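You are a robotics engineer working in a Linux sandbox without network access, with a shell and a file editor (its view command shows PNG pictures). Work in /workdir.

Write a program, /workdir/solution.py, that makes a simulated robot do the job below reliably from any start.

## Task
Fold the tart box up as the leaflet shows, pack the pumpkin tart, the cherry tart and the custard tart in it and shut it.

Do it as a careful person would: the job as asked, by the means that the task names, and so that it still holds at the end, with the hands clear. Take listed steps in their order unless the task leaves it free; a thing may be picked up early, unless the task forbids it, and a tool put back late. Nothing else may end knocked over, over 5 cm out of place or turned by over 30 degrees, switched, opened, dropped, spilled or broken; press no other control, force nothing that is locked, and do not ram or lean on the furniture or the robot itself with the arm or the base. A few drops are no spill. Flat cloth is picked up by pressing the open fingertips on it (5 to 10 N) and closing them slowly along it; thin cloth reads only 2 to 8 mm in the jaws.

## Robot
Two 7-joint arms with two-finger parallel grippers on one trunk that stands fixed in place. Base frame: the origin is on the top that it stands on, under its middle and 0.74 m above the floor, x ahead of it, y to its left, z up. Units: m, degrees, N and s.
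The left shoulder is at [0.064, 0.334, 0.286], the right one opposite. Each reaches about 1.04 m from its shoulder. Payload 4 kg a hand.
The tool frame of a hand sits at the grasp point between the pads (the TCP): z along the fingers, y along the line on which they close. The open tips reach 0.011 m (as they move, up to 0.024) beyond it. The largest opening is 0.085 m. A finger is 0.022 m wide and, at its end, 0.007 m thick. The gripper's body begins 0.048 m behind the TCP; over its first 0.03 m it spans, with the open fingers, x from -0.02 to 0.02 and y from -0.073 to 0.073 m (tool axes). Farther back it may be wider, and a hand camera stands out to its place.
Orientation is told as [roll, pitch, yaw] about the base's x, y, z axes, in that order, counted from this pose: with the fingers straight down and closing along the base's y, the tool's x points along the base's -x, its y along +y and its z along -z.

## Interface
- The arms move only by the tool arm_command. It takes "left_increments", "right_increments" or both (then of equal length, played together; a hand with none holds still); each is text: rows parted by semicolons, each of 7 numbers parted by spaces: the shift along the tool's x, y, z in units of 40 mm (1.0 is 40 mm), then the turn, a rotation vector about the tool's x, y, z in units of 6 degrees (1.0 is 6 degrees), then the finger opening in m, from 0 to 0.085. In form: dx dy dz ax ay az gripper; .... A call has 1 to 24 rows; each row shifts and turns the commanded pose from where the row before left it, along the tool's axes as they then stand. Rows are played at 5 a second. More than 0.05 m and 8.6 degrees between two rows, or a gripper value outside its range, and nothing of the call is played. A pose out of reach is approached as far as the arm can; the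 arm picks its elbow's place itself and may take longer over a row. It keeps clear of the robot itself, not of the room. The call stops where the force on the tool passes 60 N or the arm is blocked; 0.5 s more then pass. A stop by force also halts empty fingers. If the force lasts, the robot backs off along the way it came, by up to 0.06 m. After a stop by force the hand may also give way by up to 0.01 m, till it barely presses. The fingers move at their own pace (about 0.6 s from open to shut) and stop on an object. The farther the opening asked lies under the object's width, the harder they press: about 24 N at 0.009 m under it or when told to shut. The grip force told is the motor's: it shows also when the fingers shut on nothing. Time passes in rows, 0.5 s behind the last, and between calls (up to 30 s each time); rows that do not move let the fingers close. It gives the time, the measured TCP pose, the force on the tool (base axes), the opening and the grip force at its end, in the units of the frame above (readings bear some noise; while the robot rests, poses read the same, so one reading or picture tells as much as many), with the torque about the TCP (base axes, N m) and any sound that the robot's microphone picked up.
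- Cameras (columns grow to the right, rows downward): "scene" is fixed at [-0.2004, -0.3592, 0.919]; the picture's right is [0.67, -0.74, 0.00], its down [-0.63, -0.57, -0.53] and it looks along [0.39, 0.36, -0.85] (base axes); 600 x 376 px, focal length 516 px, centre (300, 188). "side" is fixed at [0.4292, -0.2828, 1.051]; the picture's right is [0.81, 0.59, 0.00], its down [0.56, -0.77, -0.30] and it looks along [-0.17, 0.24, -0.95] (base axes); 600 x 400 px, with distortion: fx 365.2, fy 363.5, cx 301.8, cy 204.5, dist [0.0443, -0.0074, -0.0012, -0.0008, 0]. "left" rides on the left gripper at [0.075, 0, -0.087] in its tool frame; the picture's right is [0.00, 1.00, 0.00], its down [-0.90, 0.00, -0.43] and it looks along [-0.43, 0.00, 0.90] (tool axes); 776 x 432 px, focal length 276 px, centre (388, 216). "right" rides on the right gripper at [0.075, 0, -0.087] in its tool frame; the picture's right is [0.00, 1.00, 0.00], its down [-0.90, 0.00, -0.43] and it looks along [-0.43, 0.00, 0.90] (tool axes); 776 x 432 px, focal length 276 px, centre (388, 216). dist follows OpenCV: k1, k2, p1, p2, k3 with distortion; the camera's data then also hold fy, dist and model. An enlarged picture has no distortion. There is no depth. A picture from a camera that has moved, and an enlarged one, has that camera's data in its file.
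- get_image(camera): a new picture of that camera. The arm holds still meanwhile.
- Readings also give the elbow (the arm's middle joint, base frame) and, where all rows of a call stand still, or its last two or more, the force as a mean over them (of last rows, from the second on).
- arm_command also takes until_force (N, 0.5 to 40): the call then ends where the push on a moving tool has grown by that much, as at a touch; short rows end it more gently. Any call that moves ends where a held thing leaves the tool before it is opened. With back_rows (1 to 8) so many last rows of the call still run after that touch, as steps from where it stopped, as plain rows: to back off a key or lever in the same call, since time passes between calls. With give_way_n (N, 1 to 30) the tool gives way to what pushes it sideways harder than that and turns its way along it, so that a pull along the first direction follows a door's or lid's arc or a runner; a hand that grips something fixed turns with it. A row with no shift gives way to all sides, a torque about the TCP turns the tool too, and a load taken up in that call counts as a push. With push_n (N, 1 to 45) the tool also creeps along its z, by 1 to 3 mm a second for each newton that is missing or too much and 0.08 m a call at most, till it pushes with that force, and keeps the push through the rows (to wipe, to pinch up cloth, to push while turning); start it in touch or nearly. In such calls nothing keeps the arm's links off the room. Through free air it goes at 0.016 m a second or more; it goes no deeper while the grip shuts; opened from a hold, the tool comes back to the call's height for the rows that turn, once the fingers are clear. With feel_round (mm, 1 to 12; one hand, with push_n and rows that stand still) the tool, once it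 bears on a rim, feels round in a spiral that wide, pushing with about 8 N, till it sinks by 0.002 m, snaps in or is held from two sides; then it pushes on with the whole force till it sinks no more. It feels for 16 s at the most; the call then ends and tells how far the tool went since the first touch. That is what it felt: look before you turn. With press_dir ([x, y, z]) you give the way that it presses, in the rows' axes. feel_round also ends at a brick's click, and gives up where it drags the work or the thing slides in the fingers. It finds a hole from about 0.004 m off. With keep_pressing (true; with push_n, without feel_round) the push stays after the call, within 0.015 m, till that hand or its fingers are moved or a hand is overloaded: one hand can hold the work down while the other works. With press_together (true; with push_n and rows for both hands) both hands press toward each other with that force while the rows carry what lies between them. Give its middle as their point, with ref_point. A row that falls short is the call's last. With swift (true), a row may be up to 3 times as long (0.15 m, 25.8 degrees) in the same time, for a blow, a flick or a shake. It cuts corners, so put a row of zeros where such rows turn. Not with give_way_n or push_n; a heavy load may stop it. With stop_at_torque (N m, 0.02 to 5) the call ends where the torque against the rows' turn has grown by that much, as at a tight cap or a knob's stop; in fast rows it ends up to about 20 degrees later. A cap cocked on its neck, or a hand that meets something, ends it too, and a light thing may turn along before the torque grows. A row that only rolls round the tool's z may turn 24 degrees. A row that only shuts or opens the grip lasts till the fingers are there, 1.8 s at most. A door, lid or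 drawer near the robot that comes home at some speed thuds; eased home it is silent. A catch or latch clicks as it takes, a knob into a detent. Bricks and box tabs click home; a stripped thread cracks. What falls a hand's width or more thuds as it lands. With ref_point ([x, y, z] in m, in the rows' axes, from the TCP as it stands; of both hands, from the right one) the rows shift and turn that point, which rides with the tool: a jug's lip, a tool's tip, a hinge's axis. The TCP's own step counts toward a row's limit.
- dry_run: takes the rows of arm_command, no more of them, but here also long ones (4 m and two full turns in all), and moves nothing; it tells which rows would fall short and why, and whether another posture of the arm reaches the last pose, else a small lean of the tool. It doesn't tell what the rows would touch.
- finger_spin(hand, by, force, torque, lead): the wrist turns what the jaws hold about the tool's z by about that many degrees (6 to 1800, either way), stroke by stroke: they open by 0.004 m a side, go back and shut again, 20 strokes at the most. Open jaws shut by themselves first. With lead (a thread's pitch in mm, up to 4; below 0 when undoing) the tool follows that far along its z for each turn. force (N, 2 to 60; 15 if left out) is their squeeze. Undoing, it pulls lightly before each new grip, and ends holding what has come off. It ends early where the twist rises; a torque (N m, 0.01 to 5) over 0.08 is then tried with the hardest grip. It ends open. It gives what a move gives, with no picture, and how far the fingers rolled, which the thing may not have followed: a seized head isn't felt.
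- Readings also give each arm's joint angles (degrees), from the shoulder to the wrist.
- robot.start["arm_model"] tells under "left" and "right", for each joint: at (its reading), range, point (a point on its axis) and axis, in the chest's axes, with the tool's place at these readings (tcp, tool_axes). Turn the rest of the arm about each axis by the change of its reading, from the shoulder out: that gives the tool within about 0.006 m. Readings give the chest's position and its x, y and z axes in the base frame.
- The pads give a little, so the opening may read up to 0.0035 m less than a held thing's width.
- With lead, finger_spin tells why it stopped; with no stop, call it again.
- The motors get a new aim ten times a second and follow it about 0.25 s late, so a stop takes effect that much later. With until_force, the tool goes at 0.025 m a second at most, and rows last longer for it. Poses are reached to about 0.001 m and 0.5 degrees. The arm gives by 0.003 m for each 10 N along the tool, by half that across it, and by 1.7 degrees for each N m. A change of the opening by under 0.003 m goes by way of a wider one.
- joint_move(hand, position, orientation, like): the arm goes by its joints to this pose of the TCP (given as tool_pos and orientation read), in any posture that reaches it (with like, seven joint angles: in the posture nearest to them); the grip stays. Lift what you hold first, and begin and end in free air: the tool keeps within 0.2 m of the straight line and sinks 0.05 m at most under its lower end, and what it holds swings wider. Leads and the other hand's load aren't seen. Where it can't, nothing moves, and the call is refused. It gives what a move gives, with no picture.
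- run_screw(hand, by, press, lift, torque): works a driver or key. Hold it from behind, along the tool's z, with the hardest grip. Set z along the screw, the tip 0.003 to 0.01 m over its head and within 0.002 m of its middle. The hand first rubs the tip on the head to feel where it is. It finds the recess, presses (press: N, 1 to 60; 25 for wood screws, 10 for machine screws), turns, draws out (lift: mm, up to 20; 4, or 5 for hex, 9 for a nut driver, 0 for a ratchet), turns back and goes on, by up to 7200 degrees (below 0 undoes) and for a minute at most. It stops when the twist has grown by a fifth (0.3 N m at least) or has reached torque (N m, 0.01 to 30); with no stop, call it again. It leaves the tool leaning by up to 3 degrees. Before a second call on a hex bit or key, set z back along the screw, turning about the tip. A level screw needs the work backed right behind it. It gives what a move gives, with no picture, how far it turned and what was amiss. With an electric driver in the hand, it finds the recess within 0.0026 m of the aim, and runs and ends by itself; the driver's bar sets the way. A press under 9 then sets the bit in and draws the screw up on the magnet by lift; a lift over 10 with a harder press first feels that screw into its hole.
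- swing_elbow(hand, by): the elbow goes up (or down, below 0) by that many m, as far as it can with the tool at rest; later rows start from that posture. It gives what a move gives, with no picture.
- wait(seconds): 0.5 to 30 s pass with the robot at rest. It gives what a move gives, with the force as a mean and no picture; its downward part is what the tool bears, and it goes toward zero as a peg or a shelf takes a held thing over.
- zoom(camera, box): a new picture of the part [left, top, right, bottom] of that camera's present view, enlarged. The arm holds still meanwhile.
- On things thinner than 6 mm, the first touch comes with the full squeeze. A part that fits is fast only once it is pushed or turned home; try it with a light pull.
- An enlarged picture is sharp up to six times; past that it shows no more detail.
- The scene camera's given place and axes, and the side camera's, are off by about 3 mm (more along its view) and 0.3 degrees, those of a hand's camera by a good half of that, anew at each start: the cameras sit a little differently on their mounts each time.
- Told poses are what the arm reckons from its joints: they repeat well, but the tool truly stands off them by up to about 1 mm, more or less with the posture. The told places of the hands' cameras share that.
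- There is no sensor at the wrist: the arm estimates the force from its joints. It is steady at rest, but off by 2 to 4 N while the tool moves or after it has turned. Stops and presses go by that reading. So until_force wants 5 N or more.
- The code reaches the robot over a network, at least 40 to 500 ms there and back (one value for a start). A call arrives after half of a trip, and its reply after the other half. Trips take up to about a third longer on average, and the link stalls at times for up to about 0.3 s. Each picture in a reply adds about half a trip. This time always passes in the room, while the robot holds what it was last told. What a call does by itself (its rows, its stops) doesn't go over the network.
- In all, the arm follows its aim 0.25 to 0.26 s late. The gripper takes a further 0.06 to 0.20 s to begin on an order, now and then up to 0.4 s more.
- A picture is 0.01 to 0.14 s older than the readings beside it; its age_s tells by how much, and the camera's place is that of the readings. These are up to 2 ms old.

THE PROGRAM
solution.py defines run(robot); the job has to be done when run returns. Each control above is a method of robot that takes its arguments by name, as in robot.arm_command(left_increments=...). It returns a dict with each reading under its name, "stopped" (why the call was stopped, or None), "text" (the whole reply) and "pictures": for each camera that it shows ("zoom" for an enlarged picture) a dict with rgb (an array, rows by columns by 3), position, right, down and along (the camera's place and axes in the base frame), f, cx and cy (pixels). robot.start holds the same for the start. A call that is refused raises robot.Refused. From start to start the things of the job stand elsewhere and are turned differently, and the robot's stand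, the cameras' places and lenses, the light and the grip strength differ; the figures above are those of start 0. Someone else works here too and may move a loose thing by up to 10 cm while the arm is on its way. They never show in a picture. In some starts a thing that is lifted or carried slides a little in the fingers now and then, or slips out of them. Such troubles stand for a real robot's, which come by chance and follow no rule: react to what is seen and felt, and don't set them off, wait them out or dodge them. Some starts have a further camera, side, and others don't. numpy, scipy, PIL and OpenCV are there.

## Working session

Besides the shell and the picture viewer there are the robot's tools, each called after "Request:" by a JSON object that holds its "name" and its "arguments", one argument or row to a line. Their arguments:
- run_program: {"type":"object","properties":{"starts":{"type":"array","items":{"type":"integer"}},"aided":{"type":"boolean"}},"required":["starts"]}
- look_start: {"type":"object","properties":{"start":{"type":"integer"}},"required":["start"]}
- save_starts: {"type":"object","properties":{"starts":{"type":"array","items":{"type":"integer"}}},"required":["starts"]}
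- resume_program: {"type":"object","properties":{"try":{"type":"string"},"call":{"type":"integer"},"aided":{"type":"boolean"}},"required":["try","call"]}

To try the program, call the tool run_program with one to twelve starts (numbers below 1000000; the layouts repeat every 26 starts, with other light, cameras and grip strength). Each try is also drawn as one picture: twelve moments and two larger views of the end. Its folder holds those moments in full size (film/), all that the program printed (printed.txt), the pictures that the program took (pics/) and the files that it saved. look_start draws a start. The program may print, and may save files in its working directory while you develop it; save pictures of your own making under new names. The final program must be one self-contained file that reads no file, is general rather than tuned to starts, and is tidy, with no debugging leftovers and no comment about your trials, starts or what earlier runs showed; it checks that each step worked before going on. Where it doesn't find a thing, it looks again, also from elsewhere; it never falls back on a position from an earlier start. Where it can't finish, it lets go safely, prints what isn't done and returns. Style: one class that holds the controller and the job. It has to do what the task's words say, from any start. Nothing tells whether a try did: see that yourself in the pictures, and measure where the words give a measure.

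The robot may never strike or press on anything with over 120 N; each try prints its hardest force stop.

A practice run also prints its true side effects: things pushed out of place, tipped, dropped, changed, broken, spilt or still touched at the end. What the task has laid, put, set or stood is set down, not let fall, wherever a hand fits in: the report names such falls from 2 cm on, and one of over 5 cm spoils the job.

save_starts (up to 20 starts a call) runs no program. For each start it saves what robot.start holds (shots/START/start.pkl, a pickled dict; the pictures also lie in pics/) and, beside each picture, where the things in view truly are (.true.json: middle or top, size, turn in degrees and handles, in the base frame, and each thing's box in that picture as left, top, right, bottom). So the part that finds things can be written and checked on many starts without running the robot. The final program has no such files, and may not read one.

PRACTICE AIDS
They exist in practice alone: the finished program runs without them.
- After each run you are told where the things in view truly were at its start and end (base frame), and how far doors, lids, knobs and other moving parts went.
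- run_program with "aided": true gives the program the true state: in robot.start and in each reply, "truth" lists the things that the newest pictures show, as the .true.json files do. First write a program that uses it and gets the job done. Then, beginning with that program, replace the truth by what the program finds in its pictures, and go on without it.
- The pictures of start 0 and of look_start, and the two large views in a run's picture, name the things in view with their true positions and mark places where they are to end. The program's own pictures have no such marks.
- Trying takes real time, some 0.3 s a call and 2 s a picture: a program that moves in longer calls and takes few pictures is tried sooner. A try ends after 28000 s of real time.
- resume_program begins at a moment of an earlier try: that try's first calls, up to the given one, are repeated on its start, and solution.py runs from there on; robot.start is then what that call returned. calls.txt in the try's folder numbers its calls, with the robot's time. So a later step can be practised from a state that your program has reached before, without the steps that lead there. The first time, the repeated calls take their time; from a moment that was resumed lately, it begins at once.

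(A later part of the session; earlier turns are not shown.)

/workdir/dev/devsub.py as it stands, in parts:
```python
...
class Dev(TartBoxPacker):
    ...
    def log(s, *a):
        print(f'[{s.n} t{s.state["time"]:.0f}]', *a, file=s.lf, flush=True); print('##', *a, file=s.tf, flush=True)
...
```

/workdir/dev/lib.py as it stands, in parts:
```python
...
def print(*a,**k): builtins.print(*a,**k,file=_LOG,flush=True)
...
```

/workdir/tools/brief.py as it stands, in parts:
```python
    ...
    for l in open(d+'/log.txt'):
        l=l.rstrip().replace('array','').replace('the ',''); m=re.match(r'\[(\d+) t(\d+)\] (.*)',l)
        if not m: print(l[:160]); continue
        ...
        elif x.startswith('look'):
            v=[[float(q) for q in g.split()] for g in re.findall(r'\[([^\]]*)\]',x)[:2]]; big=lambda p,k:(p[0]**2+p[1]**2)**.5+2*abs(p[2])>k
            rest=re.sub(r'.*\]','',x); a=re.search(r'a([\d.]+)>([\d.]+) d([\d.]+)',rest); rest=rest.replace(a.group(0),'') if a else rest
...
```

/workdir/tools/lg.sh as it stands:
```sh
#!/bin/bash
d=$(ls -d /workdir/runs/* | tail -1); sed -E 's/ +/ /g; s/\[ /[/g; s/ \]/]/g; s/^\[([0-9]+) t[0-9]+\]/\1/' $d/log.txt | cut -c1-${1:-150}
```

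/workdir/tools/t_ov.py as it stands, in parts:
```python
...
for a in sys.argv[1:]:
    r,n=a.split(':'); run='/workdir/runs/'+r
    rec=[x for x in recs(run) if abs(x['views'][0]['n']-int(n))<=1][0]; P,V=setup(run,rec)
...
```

Request:
{"name": "run_program", "arguments": {
  "starts": [28,29,30,31,33,34,43,48,50,51],
  "aided": true
}}

```text
start 28: the program ran to its end; ended at 735 s after 465 calls; force stops 0; side effects: none; picture: runs/055_start28/film.png
truly, at the start (base frame, m): tart box middle [0.243, 0.115, 0.002], turned 48.0 degrees; pumpkin tart middle [0.316, -0.194, 0.019], turned 80.0 degrees; tart box inside top [0.242, 0.116, 0.003], turned 48.0 degrees; cherry tart middle [0.231, -0.179, 0.019], turned 80.0 degrees; custard tart middle [0.147, -0.165, 0.019], turned 80.0 degrees; tart box right front ear middle [0.386, 0.127, 0.002], turned to -0.0 degrees (shut 90.0, open 0.0); tart box inner wall middle [0.351, 0.018, 0.002], turned to 0.0 degrees (shut 90.0, open 0.0); tart box wall top middle [0.333, 0.034, 0.002], turned to -0.0 degrees (shut 90.0, open 0.0); tart box front wall middle [0.315, 0.05, 0.002], turned to -0.0 degrees (shut 90.0, open 0.0); tart box right side middle [0.313, 0.193, 0.002], turned to 0.0 degrees (shut 90.0, open 0.0); tart box left front ear middle [0.247, -0.029, 0.002], turned to -0.0 degrees (shut 90.0, open 0.0); tart board middle [0.231, -0.179, 0.005], turned 80.0 degrees; tart box right back ear middle [0.24, 0.257, 0.002], turned to 0.0 degrees (shut 90.0, open 0.0); tart box left side middle [0.173, 0.037, 0.002], turned to 0.0 degrees (shut 90.0, open 0.0)
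truly, at the end (base frame, m): tart box middle [0.313, 0.038, 0.002], turned 8.0 degrees; pumpkin tart middle [0.352, 0.064, 0.012], turned 87.0 degrees; tart box inside top [0.313, 0.04, 0.003], turned 8.0 degrees; cherry tart middle [0.27, 0.053, 0.012], turned 87.0 degrees; custard tart middle [0.314, 0.011, 0.012], turned 78.0 degrees; tart box wall top middle [0.324, -0.035, 0.043], turned to 82.0 degrees (shut 90.0, open 0.0); tart box lid middle [0.313, 0.043, 0.04], turned to 91.2 degrees (shut 90.0, open 0.0); tart box inner wall middle [0.323, -0.031, 0.023], turned to 96.9 degrees (shut 90.0, open 0.0); tart box lid flap middle [0.322, -0.024, 0.022], turned to 101.8 degrees (shut 90.0, open 0.0); tart box front wall middle [0.324, -0.038, 0.022], turned to 89.3 degrees (shut 90.0, open 0.0); tart box right front ear middle [0.382, -0.026, 0.022], turned to 89.5 degrees (shut 90.0, open 0.0); tart box left front ear middle [0.266, -0.043, 0.022], turned to 89.5 degrees (shut 90.0, open 0.0); tart box right lid wing middle [0.393, 0.052, 0.025], turned to 87.2 degrees (shut 90.0, open 0.0); tart box left lid wing middle [0.234, 0.029, 0.025], turned to 87.2 degrees (shut 90.0, open 0.0); tart box right side middle [0.397, 0.05, 0.022], turned to 89.2 degrees (shut 90.0, open 0.0); tart box left side middle [0.23, 0.027, 0.022], turned to 89.2 degrees (shut 90.0, open 0.0)
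truly, parts that move: tart box right front ear turns from 90 (shut) to 0 (open) degrees: -0 at the start, -7.5 to 156.4 on the way, 89.5 at the end; tart box inner wall turns from 90 (shut) to 0 (open) degrees: 0 at the start, 0 to 108.8 on the way, 96.9 at the end; tart box wall top turns from 90 (shut) to 0 (open) degrees: -0 at the start, -0 to 98.2 on the way, 82 at the end; tart box front wall turns from 90 (shut) to 0 (open) degrees: -0 at the start, -0 to 90.7 on the way, 89.3 at the end; tart box right side turns from 90 (shut) to 0 (open) degrees: 0 at the start, 0 to 137.9 on the way, 89.2 at the end; tart box left front ear turns from 90 (shut) to 0 (open) degrees: -0 at the start, -3.6 to 151.2 on the way, 89.5 at the end; tart box right back ear turns from 90 (shut) to 0 (open) degrees: 0 at the start, -7.5 to 160 on the way, 90.3 at the end; tart box left side turns from 90 (shut) to 0 (open) degrees: 0 at the start, 0 to 136.1 on the way, 89.2 at the end
the front wall: the hands found no clear path
the front wall: the hands found no clear path

start 29: the program ran to its end; ended at 560 s after 306 calls; force stops 0; side effects: none; picture: runs/055_start29/film.png
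truly, at the start (base frame, m): tart box middle [0.151, 0.157, 0.002], turned 126.0 degrees; pumpkin tart middle [0.247, -0.151, 0.019], turned -180.0 degrees; tart box inside top [0.15, 0.156, 0.003], turned 126.0 degrees; cherry tart middle [0.247, -0.237, 0.019], turned -180.0 degrees; custard tart middle [0.248, -0.323, 0.019], turned -180.0 degrees; tart box left front ear middle [0.293, 0.131, 0.002], turned to -0.0 degrees (shut 90.0, open 0.0); tart board middle [0.247, -0.237, 0.005], turned -180.0 degrees; tart box inner wall middle [0.268, 0.242, 0.002], turned to 0.0 degrees (shut 90.0, open 0.0); tart box wall top middle [0.249, 0.229, 0.002], turned to 0.0 degrees (shut 90.0, open 0.0); tart box front wall middle [0.23, 0.214, 0.002], turned to -0.0 degrees (shut 90.0, open 0.0); tart box left side middle [0.213, 0.073, 0.002], turned to 0.0 degrees (shut 90.0, open 0.0)
truly, at the end (base frame, m): tart box middle [0.185, 0.138, 0.002], turned -85.0 degrees; pumpkin tart middle [0.247, -0.151, 0.019], turned -180.0 degrees; tart box inside top [0.187, 0.138, 0.003], turned -85.0 degrees; cherry tart middle [0.247, -0.237, 0.019], turned -180.0 degrees; custard tart middle [0.248, -0.323, 0.019], turned -180.0 degrees; tart box right back ear middle [0.264, 0.081, 0.026], turned to 89.8 degrees (shut 90.0, open 0.0); tart box right side middle [0.193, 0.051, 0.022], turned to 80.2 degrees (shut 90.0, open 0.0); tart box left back ear middle [0.253, 0.209, 0.025], turned to 88.2 degrees (shut 90.0, open 0.0); tart box left front ear middle [0.105, 0.192, 0.026], turned to 86.6 degrees (shut 90.0, open 0.0); tart box back wall middle [0.282, 0.147, 0.002], turned to 0.1 degrees (shut 90.0, open 0.0); tart box right front ear middle [0.116, 0.069, 0.026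], turned to 86.1 degrees (shut 90.0, open 0.0); tart box inner wall middle [0.049, 0.125, 0.021], turned to 29.2 degrees (shut 90.0, open 0.0); tart box left side middle [0.177, 0.225, 0.022], turned to 81.3 degrees (shut 90.0, open 0.0); tart box front wall middle [0.088, 0.129, 0.002], turned to 0.9 degrees (shut 90.0, open 0.0); tart box wall top middle [0.065, 0.127, 0.004], turned to 21.4 degrees (shut 90.0, open 0.0); tart box lid middle [0.373, 0.156, 0.002], turned to -0.1 degrees (shut 90.0, open 0.0)
truly, parts that move: tart box left front ear turns from 90 (shut) to 0 (open) degrees: -0 at the start, -4.1 to 152.8 on the way, 86.6 at the end; tart box inner wall turns from 90 (shut) to 0 (open) degrees: 0 at the start, 0 to 59.6 on the way, 29.2 at the end; tart box wall top turns from 90 (shut) to 0 (open) degrees: 0 at the start, 0 to 34.8 on the way, 21.4 at the end; tart box front wall turns from 90 (shut) to 0 (open) degrees: -0 at the start, -0.4 to 11.1 on the way, 0.9 at the end; tart box left side turns from 90 (shut) to 0 (open) degrees: 0 at the start, 0 to 136.3 on the way, 81.3 at the end; tart box right front ear turns from 90 (shut) to 0 (open) degrees: -0 at the start, -1.2 to 152.9 on the way, 86.1 at the end; tart box left back ear turns from 90 (shut) to 0 (open) degrees: 0 at the start, -4.1 to 155.5 on the way, 88.2 at the end; tart box right side turns from 90 (shut) to 0 (open) degrees: 0 at the start, 0 to 134.8 on the way, 80.2 at the end
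the front wall: the hands found no clear path
the front wall: the hands found no clear path

start 30: the program ran to its end; ended at 996 s after 462 calls; force stops 0; side effects: none; picture: runs/055_start30/film.png
truly, at the start (base frame, m): tart box middle [0.184, -0.11, 0.002], turned 132.0 degrees; pumpkin tart middle [0.283, -0.551, 0.019], turned 92.0 degrees; tart box inside top [0.182, -0.111, 0.003], turned 132.0 degrees; cherry tart middle [0.197, -0.555, 0.019], turned 92.0 degrees; custard tart middle [0.111, -0.559, 0.019], turned 92.0 degrees; tart board middle [0.197, -0.555, 0.005], turned 92.0 degrees; tart box left front ear middle [0.327, -0.121, 0.002], turned to -0.0 degrees (shut 90.0, open 0.0); tart box inner wall middle [0.291, -0.013, 0.002], turned to 0.0 degrees (shut 90.0, open 0.0); tart box wall top middle [0.273, -0.028, 0.002], turned to -0.0 degrees (shut 90.0, open 0.0); tart box front wall middle [0.256, -0.044, 0.002], turned to -0.0 degrees (shut 90.0, open 0.0); tart box left lid wing middle [0.105, -0.309, 0.002], turned to 0.0 degrees (shut 90.0, open 0.0); tart box left side middle [0.254, -0.187, 0.002], turned to 0.0 degrees (shut 90.0, open 0.0)
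truly, at the end (base frame, m): tart box middle [0.241, -0.078, 0.002], turned -18.0 degrees; pumpkin tart middle [0.288, -0.073, 0.012], turned -28.0 degrees; tart box inside top [0.242, -0.077, 0.003], turned -18.0 degrees; cherry tart middle [0.208, -0.047, 0.012], turned 95.0 degrees; custard tart middle [0.234, -0.103, 0.012], turned 164.0 degrees; tart box wall top middle [0.218, -0.148, 0.043], turned to 83.0 degrees (shut 90.0, open 0.0); tart box lid middle [0.243, -0.074, 0.04], turned to 91.3 degrees (shut 90.0, open 0.0); tart box lid flap middle [0.222, -0.138, 0.022], turned to 102.6 degrees (shut 90.0, open 0.0); tart box inner wall middle [0.22, -0.144, 0.023], turned to 95.9 degrees (shut 90.0, open 0.0); tart box front wall middle [0.217, -0.151, 0.022], turned to 89.3 degrees (shut 90.0, open 0.0); tart box left front ear middle [0.163, -0.13, 0.022], turned to 89.5 degrees (shut 90.0, open 0.0); tart box right front ear middle [0.274, -0.166, 0.022], turned to 89.5 degrees (shut 90.0, open 0.0); tart box left lid wing middle [0.165, -0.051, 0.025], turned to 87.2 degrees (shut 90.0, open 0.0); tart box right lid wing middle [0.318, -0.101, 0.025], turned to 87.2 degrees (shut 90.0, open 0.0); tart box left side middle [0.161, -0.052, 0.022], turned to 89.2 degrees (shut 90.0, open 0.0); tart box right side middle [0.321, -0.104, 0.022], turned to 89.2 degrees (shut 90.0, open 0.0)
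truly, parts that move: tart box left front ear turns from 90 (shut) to 0 (open) degrees: -0 at the start, -7.8 to 153.2 on the way, 89.5 at the end; tart box inner wall turns from 90 (shut) to 0 (open) degrees: 0 at the start, 0 to 108.6 on the way, 95.9 at the end; tart box wall top turns from 90 (shut) to 0 (open) degrees: -0 at the start, -0 to 97.9 on the way, 83 at the end; tart box front wall turns from 90 (shut) to 0 (open) degrees: -0 at the start, -0 to 90.7 on the way, 89.3 at the end; tart box left lid wing turns from 90 (shut) to 0 (open) degrees: 0 at the start, 0 to 96.1 on the way, 87.2 at the end; tart box left side turns from 90 (shut) to 0 (open) degrees: 0 at the start, 0 to 138.1 on the way, 89.2 at the end; tart box right front ear turns from 90 (shut) to 0 (open) degrees: -0 at the start, -4.2 to 155.8 on the way, 89.5 at the end; tart box left back ear turns from 90 (shut) to 0 (open) degrees: 0 at the start, -7.8 to 161.3 on the way, 92.6 at the end
the front wall: the hands found no clear path
the front wall: the hands found no clear path

start 31: the program ran to its end; ended at 664 s after 389 calls; force stops 0; side effects: none; picture: runs/055_start31/film.png
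truly, at the start (base frame, m): tart box middle [0.319, 0.124, 0.002], turned 72.0 degrees; pumpkin tart middle [0.381, -0.138, 0.019], turned 75.0 degrees; tart box inside top [0.317, 0.125, 0.003], turned 72.0 degrees; cherry tart middle [0.298, -0.116, 0.019], turned 75.0 degrees; custard tart middle [0.215, -0.093, 0.019], turned 75.0 degrees; tart board middle [0.298, -0.116, 0.005], turned 75.0 degrees; tart box right front ear middle [0.446, 0.192, 0.002], turned to -0.0 degrees (shut 90.0, open 0.0); tart box right side middle [0.352, 0.224, 0.002], turned to 0.0 degrees (shut 90.0, open 0.0); tart box front wall middle [0.411, 0.094, 0.002], turned to -0.0 degrees (shut 90.0, open 0.0); tart box wall top middle [0.434, 0.086, 0.002], turned to -0.0 degrees (shut 90.0, open 0.0); tart box left front ear middle [0.38, -0.006, 0.002], turned to -0.0 degrees (shut 90.0, open 0.0); tart box inner wall middle [0.456, 0.079, 0.002], turned to -0.0 degrees (shut 90.0, open 0.0); tart box right back ear middle [0.26, 0.254, 0.002], turned to 0.0 degrees (shut 90.0, open 0.0); tart box back wall middle [0.227, 0.155, 0.002], turned to -0.0 degrees (shut 90.0, open 0.0); tart box left side middle [0.286, 0.025, 0.002], turned to 0.0 degrees (shut 90.0, open 0.0); tart box left back ear middle [0.194, 0.056, 0.002], turned to 0.0 degrees (shut 90.0, open 0.0)
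truly, at the end (base frame, m): tart box middle [0.375, 0.073, 0.002], turned 81.0 degrees; pumpkin tart middle [0.361, 0.117, 0.012], turned 75.0 degrees; tart box inside top [0.373, 0.073, 0.003], turned 81.0 degrees; cherry tart middle [0.349, 0.033, 0.012], turned 76.0 degrees; custard tart middle [0.402, 0.069, 0.012], turned 67.0 degrees; tart box wall top middle [0.448, 0.061, 0.043], turned to 82.7 degrees (shut 90.0, open 0.0); tart box lid middle [0.371, 0.073, 0.04], turned to 91.3 degrees (shut 90.0, open 0.0); tart box inner wall middle [0.444, 0.062, 0.023], turned to 96.2 degrees (shut 90.0, open 0.0); tart box lid flap middle [0.438, 0.063, 0.022], turned to 98.6 degrees (shut 90.0, open 0.0); tart box front wall middle [0.451, 0.061, 0.022], turned to 89.3 degrees (shut 90.0, open 0.0); tart box right front ear middle [0.457, 0.119, 0.022], turned to 89.5 degrees (shut 90.0, open 0.0); tart box left front ear middle [0.439, 0.003, 0.022], turned to 89.5 degrees (shut 90.0, open 0.0); tart box right lid wing middle [0.385, 0.152, 0.025], turned to 87.2 degrees (shut 90.0, open 0.0); tart box left lid wing middle [0.36, -0.006, 0.025], turned to 87.2 degrees (shut 90.0, open 0.0); tart box right side middle [0.388, 0.156, 0.022], turned to 89.2 degrees (shut 90.0, open 0.0); tart box left side middle [0.362, -0.011, 0.022], turned to 89.4 degrees (shut 90.0, open 0.0)
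truly, parts that move: tart box right front ear turns from 90 (shut) to 0 (open) degrees: -0 at the start, -7.8 to 153.2 on the way, 89.5 at the end; tart box right side turns from 90 (shut) to 0 (open) degrees: 0 at the start, 0 to 138 on the way, 89.2 at the end; tart box front wall turns from 90 (shut) to 0 (open) degrees: -0 at the start, -0 to 90.7 on the way, 89.3 at the end; tart box wall top turns from 90 (shut) to 0 (open) degrees: -0 at the start, -0 to 98.4 on the way, 82.7 at the end; tart box left front ear turns from 90 (shut) to 0 (open) degrees: -0 at the start, -1.4 to 154.2 on the way, 89.5 at the end; tart box inner wall turns from 90 (shut) to 0 (open) degrees: -0 at the start, -0 to 108.9 on the way, 96.2 at the end; tart box right back ear turns from 90 (shut) to 0 (open) degrees: 0 at the start, -7.8 to 161.3 on the way, 90.9 at the end; tart box back wall turns from 90 (shut) to 0 (open) degrees: -0 at the start, -0.3 to 78.4 on the way, 45 at the end
the front wall: the hands found no clear path

start 33: the program ran to its end; ended at 1019 s after 592 calls; force stops 0; side effects: custard tart was dropped, not set down; picture: runs/055_start33/film.png
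truly, at the start (base frame, m): tart box middle [0.114, 0.179, 0.002], turned -132.0 degrees; pumpkin tart middle [0.298, 0.386, 0.019], turned -63.0 degrees; tart box inside top [0.115, 0.178, 0.003], turned -132.0 degrees; cherry tart middle [0.375, 0.425, 0.019], turned -63.0 degrees; custard tart middle [0.452, 0.464, 0.019], turned -63.0 degrees; tart box leaflet middle [0.461, -0.044, 0.133], turned -137.0 degrees; tart box lid flap middle [0.321, -0.004, 0.002], turned to 0.0 degrees (shut 90.0, open 0.0); tart box left lid wing middle [0.321, 0.123, 0.002], turned to 0.0 degrees (shut 90.0, open 0.0); tart box lid middle [0.256, 0.054, 0.002], turned to 0.0 degrees (shut 90.0, open 0.0); tart box right lid wing middle [0.195, -0.019, 0.002], turned to 0.0 degrees (shut 90.0, open 0.0); tart box left back ear middle [0.256, 0.193, 0.002], turned to 0.0 degrees (shut 90.0, open 0.0); tart box back wall middle [0.187, 0.115, 0.002], turned to -0.0 degrees (shut 90.0, open 0.0); tart board middle [0.375, 0.425, 0.005], turned -63.0 degrees; tart box right back ear middle [0.117, 0.037, 0.002], turned to 0.0 degrees (shut 90.0, open 0.0); tart box left side middle [0.184, 0.258, 0.002], turned to 0.0 degrees (shut 90.0, open 0.0); tart box right side middle [0.045, 0.101, 0.002], turned to 0.0 degrees (shut 90.0, open 0.0)
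truly, at the end (base frame, m): tart box middle [0.276, 0.075, 0.002], turned -51.0 degrees; pumpkin tart middle [0.314, 0.055, 0.012], turned 128.0 degrees; tart box inside top [0.278, 0.076, 0.003], turned -51.0 degrees; cherry tart middle [0.265, 0.119, 0.012], turned -153.0 degrees; custard tart middle [0.279, 0.014, 0.012], turned -142.0 degrees; tart box left lid wing middle [0.312, 0.22, 0.105], turned to 45.9 degrees (shut 90.0, open 0.0); tart box left side middle [0.223, 0.14, 0.022], turned to 89.5 degrees (shut 90.0, open 0.0); tart box lid flap middle [0.382, 0.161, 0.168], turned to 100.4 degrees (shut 90.0, open 0.0); tart box lid middle [0.376, 0.157, 0.099], turned to 24.7 degrees (shut 90.0, open 0.0); tart box left back ear middle [0.294, 0.168, 0.022], turned to 90.4 degrees (shut 90.0, open 0.0); tart box wall top middle [0.219, 0.028, 0.043], turned to 82.0 degrees (shut 90.0, open 0.0); tart box inner wall middle [0.222, 0.031, 0.023], turned to 96.9 degrees (shut 90.0, open 0.0); tart box front wall middle [0.217, 0.026, 0.022], turned to 89.3 degrees (shut 90.0, open 0.0); tart box back wall middle [0.347, 0.132, 0.016], turned to 45.9 degrees (shut 90.0, open 0.0); tart box right back ear middle [0.371, 0.074, 0.022], turned to 91.8 degrees (shut 90.0, open 0.0); tart box right lid wing middle [0.426, 0.081, 0.105], turned to 46.4 degrees (shut 90.0, open 0.0)
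truly, parts that move: tart box lid flap turns from 90 (shut) to 0 (open) degrees: 0 at the start, 0 to 171.9 on the way, 100.4 at the end; tart box left lid wing turns from 90 (shut) to 0 (open) degrees: 0 at the start, 0 to 93.3 on the way, 45.9 at the end; tart box lid turns from 90 (shut) to 0 (open) degrees: 0 at the start, -0.7 to 49.1 on the way, 24.7 at the end; tart box right lid wing turns from 90 (shut) to 0 (open) degrees: 0 at the start, 0 to 93.2 on the way, 46.4 at the end; tart box left back ear turns from 90 (shut) to 0 (open) degrees: 0 at the start, -0.6 to 159.2 on the way, 90.4 at the end; tart box back wall turns from 90 (shut) to 0 (open) degrees: -0 at the start, -0.4 to 48.2 on the way, 45.9 at the end; tart box right back ear turns from 90 (shut) to 0 (open) degrees: 0 at the start, -5.7 to 161.9 on the way, 91.8 at the end; tart box left side turns from 90 (shut) to 0 (open) degrees: 0 at the start, 0 to 134.5 on the way, 89.5 at the end
the back wall: a place was out of reach
the back wall: a place was out of reach
the custard tart: a place was out of reach
the custard tart: the tart cannot be taken this way
the custard tart: a place was out of reach

start 34: the program ran to its end; ended at 715 s after 343 calls; force stops 0; side effects: none; picture: runs/055_start34/film.png
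truly, at the start (base frame, m): tart box middle [0.186, -0.139, 0.002], turned 154.0 degrees; pumpkin tart middle [0.188, 0.093, 0.019], turned -3.0 degrees; tart box inside top [0.185, -0.14, 0.003], turned 154.0 degrees; cherry tart middle [0.193, 0.179, 0.019], turned -3.0 degrees; custard tart middle [0.197, 0.265, 0.019], turned -3.0 degrees; tart box left front ear middle [0.323, -0.095, 0.002], turned to -0.0 degrees (shut 90.0, open 0.0); tart box inner wall middle [0.248, -0.009, 0.002], turned to 0.0 degrees (shut 90.0, open 0.0); tart box wall top middle [0.238, -0.03, 0.002], turned to -0.0 degrees (shut 90.0, open 0.0); tart box front wall middle [0.228, -0.051, 0.002], turned to -0.0 degrees (shut 90.0, open 0.0); tart box left side middle [0.28, -0.184, 0.002], turned to 0.0 degrees (shut 90.0, open 0.0); tart box leaflet middle [0.552, -0.243, 0.133], turned -80.0 degrees; tart box right front ear middle [0.134, -0.005, 0.002], turned to -0.0 degrees (shut 90.0, open 0.0); tart box left back ear middle [0.238, -0.271, 0.002], turned to 0.0 degrees (shut 90.0, open 0.0); tart board middle [0.193, 0.179, 0.005], turned -3.0 degrees; tart box right side middle [0.091, -0.094, 0.002], turned to 0.0 degrees (shut 90.0, open 0.0); tart box back wall middle [0.143, -0.227, 0.002], turned to -0.0 degrees (shut 90.0, open 0.0)
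truly, at the end (base frame, m): tart box middle [0.122, -0.158, 0.002], turned -97.0 degrees; pumpkin tart middle [0.188, 0.093, 0.019], turned -3.0 degrees; tart box inside top [0.124, -0.158, 0.003], turned -97.0 degrees; cherry tart middle [0.193, 0.179, 0.019], turned -3.0 degrees; custard tart middle [0.197, 0.265, 0.019], turned -3.0 degrees; tart box right back ear middle [0.187, -0.23, 0.025], turned to 90.6 degrees (shut 90.0, open 0.0); tart box left back ear middle [0.202, -0.103, 0.025], turned to 91.0 degrees (shut 90.0, open 0.0); tart box right side middle [0.112, -0.244, 0.022], turned to 80.7 degrees (shut 90.0, open 0.0); tart box left front ear middle [0.055, -0.088, 0.025], turned to 86.4 degrees (shut 90.0, open 0.0); tart box back wall middle [0.219, -0.169, 0.002], turned to 0.1 degrees (shut 90.0, open 0.0); tart box right front ear middle [0.041, -0.211, 0.026], turned to 87.0 degrees (shut 90.0, open 0.0); tart box inner wall middle [-0.014, -0.142, 0.019], turned to 34.6 degrees (shut 90.0, open 0.0); tart box left side middle [0.132, -0.071, 0.022], turned to 82.4 degrees (shut 90.0, open 0.0); tart box front wall middle [0.026, -0.147, 0.002], turned to 0.5 degrees (shut 90.0, open 0.0); tart box wall top middle [0.002, -0.144, 0.003], turned to 14.6 degrees (shut 90.0, open 0.0); tart box lid middle [0.31, -0.179, 0.002], turned to -0.1 degrees (shut 90.0, open 0.0)
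truly, parts that move: tart box left front ear turns from 90 (shut) to 0 (open) degrees: -0 at the start, -7.8 to 153 on the way, 86.4 at the end; tart box inner wall turns from 90 (shut) to 0 (open) degrees: 0 at the start, 0 to 72.1 on the way, 34.6 at the end; tart box wall top turns from 90 (shut) to 0 (open) degrees: -0 at the start, -0 to 29.9 on the way, 14.6 at the end; tart box front wall turns from 90 (shut) to 0 (open) degrees: -0 at the start, -0.4 to 10.7 on the way, 0.5 at the end; tart box left side turns from 90 (shut) to 0 (open) degrees: 0 at the start, 0 to 138.1 on the way, 82.4 at the end; tart box right front ear turns from 90 (shut) to 0 (open) degrees: -0 at the start, -2.9 to 151.8 on the way, 87 at the end; tart box left back ear turns from 90 (shut) to 0 (open) degrees: 0 at the start, -7.8 to 158.7 on the way, 91 at the end; tart box right side turns from 90 (shut) to 0 (open) degrees: 0 at the start, 0 to 135.8 on the way, 80.7 at the end

start 43: the program ran to its end; ended at 700 s after 357 calls; force stops 0; side effects: none; picture: runs/055_start43/film.png
truly, at the start (base frame, m): tart box middle [0.173, 0.166, 0.002], turned 95.0 degrees; pumpkin tart middle [0.355, 0.462, 0.019], turned -164.0 degrees; tart box inside top [0.172, 0.166, 0.003], turned 95.0 degrees; cherry tart middle [0.379, 0.379, 0.019], turned -164.0 degrees; custard tart middle [0.403, 0.297, 0.019], turned -164.0 degrees; tart box leaflet middle [0.435, -0.112, 0.133], turned -130.0 degrees; tart box left front ear middle [0.281, 0.071, 0.002], turned to -0.0 degrees (shut 90.0, open 0.0); tart box inner wall middle [0.317, 0.179, 0.002], turned to 0.0 degrees (shut 90.0, open 0.0); tart box wall top middle [0.294, 0.177, 0.002], turned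 to -0.0 degrees (shut 90.0, open 0.0); tart box front wall middle [0.27, 0.175, 0.002], turned to -0.0 degrees (shut 90.0, open 0.0); tart box left side middle [0.182, 0.062, 0.002], turned to 0.0 degrees (shut 90.0, open 0.0); tart board middle [0.379, 0.379, 0.005], turned -164.0 degrees; tart box right front ear middle [0.263, 0.279, 0.002], turned to -0.0 degrees (shut 90.0, open 0.0); tart box left back ear middle [0.086, 0.054, 0.002], turned to 0.0 degrees (shut 90.0, open 0.0); tart box right side middle [0.164, 0.27, 0.002], turned to 0.0 degrees (shut 90.0, open 0.0); tart box back wall middle [0.076, 0.158, 0.002], turned to -0.0 degrees (shut 90.0, open 0.0)
truly, at the end (base frame, m): tart box middle [0.106, 0.14, 0.002], turned -115.0 degrees; pumpkin tart middle [0.355, 0.462, 0.019], turned -164.0 degrees; tart box inside top [0.108, 0.139, 0.003], turned -115.0 degrees; cherry tart middle [0.379, 0.379, 0.019], turned -164.0 degrees; custard tart middle [0.403, 0.297, 0.019], turned -164.0 degrees; tart box left back ear middle [0.201, 0.168, 0.026], turned to 89.3 degrees (shut 90.0, open 0.0); tart box right front ear middle [0.013, 0.111, 0.029], turned to 91.4 degrees (shut 90.0, open 0.0); tart box left side middle [0.144, 0.22, 0.022], turned to 77.7 degrees (shut 90.0, open 0.0); tart box right back ear middle [0.144, 0.048, 0.028], turned to 91.4 degrees (shut 90.0, open 0.0); tart box wall top middle [0.005, 0.187, 0.017], turned to 135.7 degrees (shut 90.0, open 0.0); tart box left front ear middle [0.073, 0.226, 0.027], turned to 103.6 degrees (shut 90.0, open 0.0); tart box back wall middle [0.195, 0.099, 0.002], turned to 0.1 degrees (shut 90.0, open 0.0); tart box inner wall middle [0.025, 0.178, 0.011], turned to 44.9 degrees (shut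 90.0, open 0.0); tart box front wall middle [0.02, 0.18, 0.009], turned to 20.7 degrees (shut 90.0, open 0.0); tart box right side middle [0.068, 0.058, 0.021], turned to 73.1 degrees (shut 90.0, open 0.0); tart box lid middle [0.278, 0.06, 0.002], turned to -0.1 degrees (shut 90.0, open 0.0)
truly, parts that move: tart box left front ear turns from 90 (shut) to 0 (open) degrees: -0 at the start, -8.1 to 157.2 on the way, 103.6 at the end; tart box inner wall turns from 90 (shut) to 0 (open) degrees: 0 at the start, 0 to 59.5 on the way, 44.9 at the end; tart box wall top turns from 90 (shut) to 0 (open) degrees: -0 at the start, -0 to 138.1 on the way, 135.7 at the end; tart box front wall turns from 90 (shut) to 0 (open) degrees: -0 at the start, -0 to 90.4 on the way, 20.7 at the end; tart box left side turns from 90 (shut) to 0 (open) degrees: 0 at the start, 0 to 138.2 on the way, 77.7 at the end; tart box right front ear turns from 90 (shut) to 0 (open) degrees: -0 at the start, -2.8 to 154.6 on the way, 91.4 at the end; tart box left back ear turns from 90 (shut) to 0 (open) degrees: 0 at the start, -18.6 to 156.9 on the way, 89.3 at the end; tart box right side turns from 90 (shut) to 0 (open) degrees: 0 at the start, 0 to 135.7 on the way, 73.1 at the end
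the front wall: the fingers did not come down astride the wall
the front wall: the fingers did not come down astride the wall
the front wall: the fingers did not come down astride the wall

start 48: the program ran to its end; ended at 786 s after 461 calls; force stops 0; side effects: tart box is still touched; tart box flap is still touched; picture: runs/055_start48/film.png
truly, at the start (base frame, m): tart box middle [0.172, 0.139, 0.002], turned 79.0 degrees; pumpkin tart middle [0.446, -0.188, 0.019], turned 28.0 degrees; tart box inside top [0.171, 0.139, 0.003], turned 79.0 degrees; cherry tart middle [0.406, -0.112, 0.019], turned 28.0 degrees; custard tart middle [0.365, -0.036, 0.019], turned 28.0 degrees; tart box inner wall middle [0.314, 0.11, 0.002], turned to 0.0 degrees (shut 90.0, open 0.0); tart box wall top middle [0.291, 0.115, 0.002], turned to -0.0 degrees (shut 90.0, open 0.0); tart box right front ear middle [0.29, 0.222, 0.002], turned to -0.0 degrees (shut 90.0, open 0.0); tart box front wall middle [0.268, 0.12, 0.002], turned to -0.0 degrees (shut 90.0, open 0.0); tart board middle [0.406, -0.112, 0.005], turned 28.0 degrees; tart box left front ear middle [0.249, 0.017, 0.002], turned to -0.0 degrees (shut 90.0, open 0.0); tart box right side middle [0.193, 0.241, 0.002], turned to 0.0 degrees (shut 90.0, open 0.0); tart box left side middle [0.152, 0.036, 0.002], turned to 0.0 degrees (shut 90.0, open 0.0); tart box right back ear middle [0.098, 0.26, 0.002], turned to 0.0 degrees (shut 90.0, open 0.0); tart box back wall middle [0.077, 0.158, 0.002], turned to -0.0 degrees (shut 90.0, open 0.0)
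truly, at the end (base frame, m): tart box middle [0.072, 0.146, 0.001], turned 78.0 degrees; pumpkin tart middle [0.446, -0.188, 0.019], turned 28.0 degrees; tart box inside top [0.07, 0.146, 0.003], turned 78.0 degrees; cherry tart middle [0.406, -0.112, 0.019], turned 28.0 degrees; custard tart middle [0.365, -0.036, 0.019], turned 28.0 degrees; tart box lid flap middle [-0.15, 0.192, 0.103], turned to 96.0 degrees (shut 90.0, open 0.0); tart box inner wall middle [0.14, 0.131, 0.023], turned to 93.2 degrees (shut 90.0, open 0.0); tart box wall top middle [0.144, 0.13, 0.043], turned to 85.8 degrees (shut 90.0, open 0.0); tart box front wall middle [0.147, 0.13, 0.022], turned to 89.3 degrees (shut 90.0, open 0.0); tart box left front ear middle [0.132, 0.073, 0.023], turned to 89.5 degrees (shut 90.0, open 0.0); tart box lid middle [-0.101, 0.182, 0.053], turned to 13.3 degrees (shut 90.0, open 0.0); tart box right side middle [0.089, 0.228, 0.022], turned to 88.7 degrees (shut 90.0, open 0.0); tart box left side middle [0.054, 0.063, 0.022], turned to 88.7 degrees (shut 90.0, open 0.0); tart box right lid wing middle [-0.078, 0.269, 0.064], turned to 48.1 degrees (shut 90.0, open 0.0); tart box left lid wing middle [-0.116, 0.093, 0.063], turned to 45.5 degrees (shut 90.0, open 0.0); tart box right back ear middle [0.013, 0.221, 0.022], turned to 90.6 degrees (shut 90.0, open 0.0)
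truly, parts that move: tart box inner wall turns from 90 (shut) to 0 (open) degrees: 0 at the start, 0 to 108.1 on the way, 93.2 at the end; tart box wall top turns from 90 (shut) to 0 (open) degrees: -0 at the start, -0 to 98 on the way, 85.8 at the end; tart box right front ear turns from 90 (shut) to 0 (open) degrees: -0 at the start, -1.9 to 154.5 on the way, 89.5 at the end; tart box front wall turns from 90 (shut) to 0 (open) degrees: -0 at the start, -0 to 91.4 on the way, 89.3 at the end; tart box left front ear turns from 90 (shut) to 0 (open) degrees: -0 at the start, -5.2 to 156.4 on the way, 89.5 at the end; tart box right side turns from 90 (shut) to 0 (open) degrees: 0 at the start, 0 to 135.2 on the way, 88.7 at the end; tart box left side turns from 90 (shut) to 0 (open) degrees: 0 at the start, -0.1 to 136.8 on the way, 88.7 at the end; tart box right back ear turns from 90 (shut) to 0 (open) degrees: 0 at the start, -1.9 to 159.9 on the way, 90.6 at the end
the front wall: the fingers did not come down astride the wall
the front wall: the fingers did not come down astride the wall
the front wall: the fingers did not come down astride the wall

start 50: the program ran to its end; ended at 462 s after 263 calls; force stops 0; side effects: none; picture: runs/055_start50/film.png
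truly, at the start (base frame, m): tart box middle [0.153, 0.198, 0.002], turned -146.0 degrees; pumpkin tart middle [0.438, 0.472, 0.019], turned 156.0 degrees; tart box inside top [0.154, 0.196, 0.003], turned -146.0 degrees; cherry tart middle [0.403, 0.393, 0.019], turned 156.0 degrees; custard tart middle [0.368, 0.315, 0.019], turned 156.0 degrees; tart box leaflet middle [0.463, -0.077, 0.133], turned -129.0 degrees; tart box left lid wing middle [0.339, 0.091, 0.002], turned to 0.0 degrees (shut 90.0, open 0.0); tart box lid middle [0.258, 0.041, 0.002], turned to 0.0 degrees (shut 90.0, open 0.0); tart box lid flap middle [0.307, -0.032, 0.002], turned to 0.0 degrees (shut 90.0, open 0.0); tart box left back ear middle [0.293, 0.176, 0.002], turned to 0.0 degrees (shut 90.0, open 0.0); tart box back wall middle [0.207, 0.117, 0.002], turned to -0.0 degrees (shut 90.0, open 0.0); tart board middle [0.403, 0.393, 0.005], turned 156.0 degrees; tart box right lid wing middle [0.181, -0.015, 0.002], turned to 0.0 degrees (shut 90.0, open 0.0); tart box left side middle [0.24, 0.256, 0.002], turned to 0.0 degrees (shut 90.0, open 0.0); tart box right side middle [0.066, 0.139, 0.002], turned to 0.0 degrees (shut 90.0, open 0.0); tart box left front ear middle [0.184, 0.338, 0.002], turned to -0.0 degrees (shut 90.0, open 0.0)
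truly, at the end (base frame, m): tart box middle [0.208, -0.015, 0.002], turned -6.0 degrees; pumpkin tart middle [0.438, 0.472, 0.019], turned 156.0 degrees; tart box inside top [0.208, -0.013, 0.003], turned -6.0 degrees; cherry tart middle [0.403, 0.393, 0.019], turned 156.0 degrees; custard tart middle [0.368, 0.315, 0.019], turned 156.0 degrees; tart box right lid wing middle [0.323, 0.166, 0.002], turned to 0.7 degrees (shut 90.0, open 0.0); tart box right back ear middle [0.277, 0.05, 0.023], turned to 92.7 degrees (shut 90.0, open 0.0); tart box lid middle [0.229, 0.173, 0.002], turned to 0.2 degrees (shut 90.0, open 0.0); tart box left lid wing middle [0.134, 0.186, 0.002], turned to 0.0 degrees (shut 90.0, open 0.0); tart box back wall middle [0.219, 0.082, 0.002], turned to -0.2 degrees (shut 90.0, open 0.0); tart box left back ear middle [0.155, 0.064, 0.023], turned to 89.8 degrees (shut 90.0, open 0.0); tart box lid flap middle [0.238, 0.26, 0.002], turned to 0.2 degrees (shut 90.0, open 0.0); tart box right side middle [0.292, -0.024, 0.022], turned to 88.7 degrees (shut 90.0, open 0.0); tart box left side middle [0.124, -0.006, 0.022], turned to 88.7 degrees (shut 90.0, open 0.0); tart box wall top middle [0.2, -0.088, 0.043], turned to 83.4 degrees (shut 90.0, open 0.0); tart box right front ear middle [0.258, -0.094, 0.023], turned to 89.5 degrees (shut 90.0, open 0.0)
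truly, parts that move: tart box left lid wing turns from 90 (shut) to 0 (open) degrees: 0 at the start, 0 to 0.3 on the way, 0 at the end; tart box lid turns from 90 (shut) to 0 (open) degrees: 0 at the start, -0.2 to 0.2 on the way, 0.2 at the end; tart box lid flap turns from 90 (shut) to 0 (open) degrees: 0 at the start, 0 to 0.2 on the way, 0.2 at the end; tart box left back ear turns from 90 (shut) to 0 (open) degrees: 0 at the start, -0.5 to 158.1 on the way, 89.8 at the end; tart box back wall turns from 90 (shut) to 0 (open) degrees: -0 at the start, -0.2 to 0.7 on the way, -0.2 at the end; tart box right lid wing turns from 90 (shut) to 0 (open) degrees: 0 at the start, 0 to 0.7 on the way, 0.7 at the end; tart box left side turns from 90 (shut) to 0 (open) degrees: 0 at the start, 0 to 134.4 on the way, 88.7 at the end; tart box right side turns from 90 (shut) to 0 (open) degrees: 0 at the start, 0 to 135 on the way, 88.7 at the end
the left wing: a place was out of reach
the left wing: a place was out of reach
the left wing: a place was out of reach
the left wing: a place was out of reach
the left wing: a place was out of reach

start 51: the program ran to its end; ended at 31 s after 26 calls; force stops 0; side effects: none; picture: runs/055_start51/film.png
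truly, at the start (base frame, m): tart box middle [0.209, 0.102, 0.002], turned -34.0 degrees; pumpkin tart middle [0.232, -0.26, 0.019], turned -124.0 degrees; tart box inside top [0.21, 0.103, 0.003], turned -34.0 degrees; cherry tart middle [0.303, -0.308, 0.019], turned -124.0 degrees; custard tart middle [0.374, -0.356, 0.019], turned -124.0 degrees; tart board middle [0.303, -0.308, 0.005], turned -124.0 degrees; tart box right side middle [0.296, 0.043, 0.002], turned to 0.0 degrees (shut 90.0, open 0.0); tart box right front ear middle [0.24, -0.039, 0.002], turned to -0.0 degrees (shut 90.0, open 0.0); tart box right back ear middle [0.35, 0.123, 0.002], turned to 0.0 degrees (shut 90.0, open 0.0); tart box front wall middle [0.154, 0.021, 0.002], turned to -0.0 degrees (shut 90.0, open 0.0); tart box wall top middle [0.141, 0.002, 0.002], turned to -0.0 degrees (shut 90.0, open 0.0); tart box right lid wing middle [0.396, 0.207, 0.002], turned to 0.0 degrees (shut 90.0, open 0.0); tart box back wall middle [0.264, 0.182, 0.002], turned to -0.0 degrees (shut 90.0, open 0.0); tart box inner wall middle [0.128, -0.018, 0.002], turned to 0.0 degrees (shut 90.0, open 0.0); tart box lid middle [0.316, 0.258, 0.002], turned to 0.0 degrees (shut 90.0, open 0.0); tart box left side middle [0.123, 0.161, 0.002], turned to 0.0 degrees (shut 90.0, open 0.0)
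truly, at the end (base frame, m): tart box middle [0.209, 0.102, 0.002], turned -34.0 degrees; pumpkin tart middle [0.232, -0.26, 0.019], turned -124.0 degrees; tart box inside top [0.21, 0.103, 0.003], turned -34.0 degrees; cherry tart middle [0.303, -0.308, 0.019], turned -124.0 degrees; custard tart middle [0.374, -0.356, 0.019], turned -124.0 degrees; tart box right back ear middle [0.35, 0.123, 0.002], turned to 0.0 degrees (shut 90.0, open 0.0); tart box right lid wing middle [0.396, 0.207, 0.002], turned to 0.0 degrees (shut 90.0, open 0.0); tart box back wall middle [0.264, 0.182, 0.002], turned to -0.0 degrees (shut 90.0, open 0.0); tart box lid middle [0.316, 0.258, 0.002], turned to 0.0 degrees (shut 90.0, open 0.0); tart box right side middle [0.296, 0.043, 0.002], turned to 0.0 degrees (shut 90.0, open 0.0); tart board middle [0.303, -0.308, 0.005], turned -124.0 degrees; tart box right front ear middle [0.24, -0.039, 0.002], turned to -0.0 degrees (shut 90.0, open 0.0); tart box lid flap middle [0.365, 0.331, 0.002], turned to 0.0 degrees (shut 90.0, open 0.0); tart box left lid wing middle [0.239, 0.314, 0.002], turned to 0.0 degrees (shut 90.0, open 0.0); tart box left back ear middle [0.177, 0.24, 0.002], turned to 0.0 degrees (shut 90.0, open 0.0); tart box left side middle [0.123, 0.161, 0.002], turned to 0.0 degrees (shut 90.0, open 0.0)
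truly, parts that move: tart box right side turns from 90 (shut) to 0 (open) degrees: 0 at the start, 0 to 0 on the way, 0 at the end; tart box right front ear turns from 90 (shut) to 0 (open) degrees: -0 at the start, -0 to -0 on the way, -0 at the end; tart box right back ear turns from 90 (shut) to 0 (open) degrees: 0 at the start, 0 to 0 on the way, 0 at the end; tart box front wall turns from 90 (shut) to 0 (open) degrees: -0 at the start, -0 to -0 on the way, -0 at the end; tart box wall top turns from 90 (shut) to 0 (open) degrees: -0 at the start, -0 to -0 on the way, -0 at the end; tart box right lid wing turns from 90 (shut) to 0 (open) degrees: 0 at the start, 0 to 0 on the way, 0 at the end; tart box back wall turns from 90 (shut) to 0 (open) degrees: -0 at the start, -0 to -0 on the way, -0 at the end; tart box inner wall turns from 90 (shut) to 0 (open) degrees: 0 at the start, 0 to 0 on the way, 0 at the end
Nothing is done: the blank was not found
```

```bash
cd /workdir; cat > tools/brief2.py <<'EOF'
# brief2.py RUNGLOB: only events (no vision errors)
import sys,glob,re
for d in sorted(glob.glob('/workdir/runs/'+sys.argv[1]+'*')):
    out=[]
    for l in open(d+'/log.txt'):
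        l=l.rstrip().replace('array','').replace('the ',''); m=re.match(r'\[(\d+) t(\d+)\] (.*)',l)
        if not m: out.append(l[:160]); continue
        n,t,x=m.groups(); x=re.sub(r'\s+',' ',x).replace('[ ','[').replace(' ]',']').strip()
        if x.startswith('STEP'): out.append('|'+n+':'+''.join(w[:2] for w in x[5:].split()))
        elif x.startswith('shift'): out.append('sh')
        elif x.startswith('way'): out.append(x[4]+'.'.join(x.split()[2:-2])+'/'+x.split()[-1])
        elif x.startswith('look'):
            v=[float(q) for q in re.findall(r'\[([^\]]*)\]',x)[0].split()]
            if (v[0]**2+v[1]**2)**.5>25: out.append('MV%.0f@%s'%((v[0]**2+v[1]**2)**.5,n))
            if 'UNSURE' in x and len(sys.argv)>2: out.append('?')
        elif x.startswith('FAILED'): out.append('FAILED@'+n)
        elif x.startswith('END'): out.append('END t'+t+' '+x[x.index('real'):])
        elif x.startswith(('TROU','REFU','CRASH','gave')): out.append(x[:70]+'@'+n)
        elif x.startswith('heard') and 'click' not in x: out.append(x[6:40]+'@'+n)
    print('==',d.split('/')[-1],' '.join(out))
EOF
python tools/brief2.py 055
```

```text
== 055_start28 |13:lesiwa sh l2.9/18 |60:risiwa l2.1/20 |84:lebaea r1.0/19 |103:ribaea sh l0.1/25 |132:rifrea r0.1/23 |149:lefrea r0.0/25 |167:frwa r2.16/14 TROUBLE hands found no clear path travel@167 |172:frwa r2.16/14 TROUBLE hands found no clear path travel@172 |176:frwa r0.8/14 FAILED@197 |197:frwa r0.8/-1 |220:lewi r1.6/15 FAILED@243 |243:lewi r1.6/16 |261:riwi l0.6/18 |279:fl sh l2.1/20 |315:bawa l0.24/15 |337:li sh l0.0/19 |366:puta l0/25 |393:chta l0/25 |425:cuta l0/25 |440:wi l1.0/19 |454:lish l0/25 END t735 real 1721 elbow -0.385
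== 055_start29 |13:risiwa sh r2.6/1 |61:lesiwa sh r2.3/18 |103:ribaea l0.1/25 |122:lebaea r2.6/16 |142:lefrea r0.0/25 |162:rifrea l0.7/18 |181:frwa r2.16/17 TROUBLE hands found no clear path travel@181 |186:frwa r2.16/16 TROUBLE hands found no clear path travel@186 |190:frwa r0.8/16 FAILED@218 |218:frwa r0.8/-1 FAILED@241 |241:frwa sh r1.2/20 FAILED@283 |283:frwa r1.2/5 FAILED@306 gave up@306 END t560 real 1340 elbow -0.362
== 055_start30 |16:risiwa sh MV33@28 r0.6/18 |61:lesiwa r2.2/20 |86:ribaea sh l0.11/18 |114:lebaea r0.1/25 |129:lefrea l0.1/25 |149:rifrea l0.0/22 |168:frwa l1.14/11 TROUBLE hands found no clear path travel@168 |173:frwa l1.14/9 TROUBLE hands found no clear path travel@173 |177:frwa l3.3/9 |202:riwi l1.9/15 FAILED@227 |227:riwi l1.9/17 |245:lewi sh r2.0/20 |285:fl l2.1/20 |308:bawa l0.24/15 |330:li sh r0.0/25 |354:puta sh r0/25 |402:chta r2/20 |419:cuta r7/15 |436:wi r0.0/25 |446:lish l0/25 END t995 real 2212 elbow -0.4892
== 055_start31 |13:risiwa sh l2.1/22 |52:lesiwa r1.0/16 |71:ribaea l1.0/16 |85:lebaea l0.9/16 |102:lefrea r0.0/15 |118:rifrea sh l0.2/25 |146:frwa r0.8/12 MV26@170 FAILED@170 |170:frwa r2.16/14 TROUBLE hands found no clear path travel@170 |175:frwa r0.8/0 |198:riwi l1.0/18 |220:lewi r1.6/14 |238:fl sh r0.1/20 |276:bawa r0.24/15 |300:li l0.0/24 |319:puta l0/24 |337:chta l0/24 |351:cuta l0/17 |365:wi l1.0/14 |376:lish l0/25 END t664 real 1535 elbow -0.391
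== 055_start33 |15:risiwa sh r5.9/4 |58:lesiwa sh l0.6/15 |97:ribaea r1.3/18 |111:lebaea sh r1.9/10 |139:lefrea sh l0.0/24 |170:rifrea sh l0.0/13 |201:frwa sh l0.2/17 |243:riwi r2.8/17 |265:lewi sh l2.6/10 |299:fl sh l0.1/20 |336:bawa r0.18/9 TROUBLE a place was out of reach move<play<fold@353 |359:bawa r0.18/-1 TROUBLE a place was out of reach move<play<fold@370 |376:bawa sh l1.33/5 |417:li sh r0.0/20 |451:puta l3/20 |467:chta sh l0/25 |499:cuta l0/25 TROUBLE a place was out of reach move<carry<set_tart<pack@512 |517:cuta l0/10 heard: thud@518 TROUBLE tart cannot be taken this way take_tart<pack@536 |538:cuta sh sh l2/-5 TROUBLE a place was out of reach move<travel<travel_alone<take_tart@569 |573:cuta sh l2/-2 TROUBLE a place was out of reach move<travel<travel_alone<take_tart@592 gave up@592 END t1019 real 2216 elbow -0.425
== 055_start34 |13:risiwa sh l2.6/6 |48:lesiwa r1.0/6 |67:ribaea sh l3.6/16 |105:lebaea l4.10/12 |127:lefrea sh r2.0/8 |157:rifrea sh l3.0/24 |183:frwa l1.14/17 FAILED@210 |210:frwa l1.14/13 FAILED@233 |233:frwa l3.4/13 FAILED@256 |256:frwa l3.4/-1 FAILED@279 |279:frwa sh l0.14/15 FAILED@320 |320:frwa l0.14/6 FAILED@343 gave up@343 END t714 real 1551 elbow -0.416
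== 055_start43 |17:lesiwa sh MV39@31 r4.9/6 |67:risiwa sh r0.3/18 |102:lebaea l3.7/14 |116:ribaea sh r4.7/15 |144:rifrea l0.1/20 |160:lefrea sh l0.3/17 |190:frwa l1.6/14 FAILED@212 |212:frwa l1.6/7 TROUBLE fingers did not come down astride wall fold@228 |234:frwa l3.16/7 TROUBLE fingers did not come down astride wall fold@249 |255:frwa l3.16/5 TROUBLE fingers did not come down astride wall fold@270 |276:frwa sh sh r3.1/20 FAILED@334 |334:frwa r3.1/20 FAILED@357 gave up@357 END t699 real 1616 elbow -0.3601
== 055_start48 |13:lesiwa r4.11/10 FAILED@37 |37:lesiwa r4.11/-1 |52:risiwa sh l0.6/18 |91:lebaea sh r2.4/12 |124:ribaea sh l0.0/22 |160:rifrea r0.9/12 |178:lefrea r4.0/22 |194:frwa sh r1.2/16 FAILED@232 |232:frwa r1.2/-1 TROUBLE fingers did not come down astride wall fold@248 |254:frwa sh r3.16/17 TROUBLE fingers did not come down astride wall fold@285 |291:frwa r3.16/-1 TROUBLE fingers did not come down astride wall fold@307 |313:frwa sh r0.8/11 |354:lewi sh r1.3/18 |389:riwi l1.0/25 |407:fl sh l1.1/20 |445:bawa r0.18/15 TROUBLE a place was out of reach move<play<fold@461 gave up@461 END t786 real 1795 elbow -0.4331
== 055_start50 |15:lesiwa r2.4/6 |39:risiwa sh r0.0/13 |76:lebaea l3.7/13 |90:ribaea sh r1.7/13 |118:rifrea l0.0/13 |134:lefrea sh l0.3/15 |164:frwa l1.8/11 |186:lewi sh r5.3/17 TROUBLE a place was out of reach move<travel@202 |207:lewi r5.3/14 TROUBLE a place was out of reach move<travel@208 |212:lewi r2.0/14 TROUBLE a place was out of reach move<travel@213 |218:lewi r2.0/-1 TROUBLE a place was out of reach move<travel@219 |223:lewi sh TROUBLE a place was out of reach move<travel<travel_alone<shift_box@224 |229:lewi sh r1.0/22 FAILED@263 gave up@263 END t462 real 1148 elbow -0.362
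== 055_start51 END t31 real 70 elbow -0.3609
```

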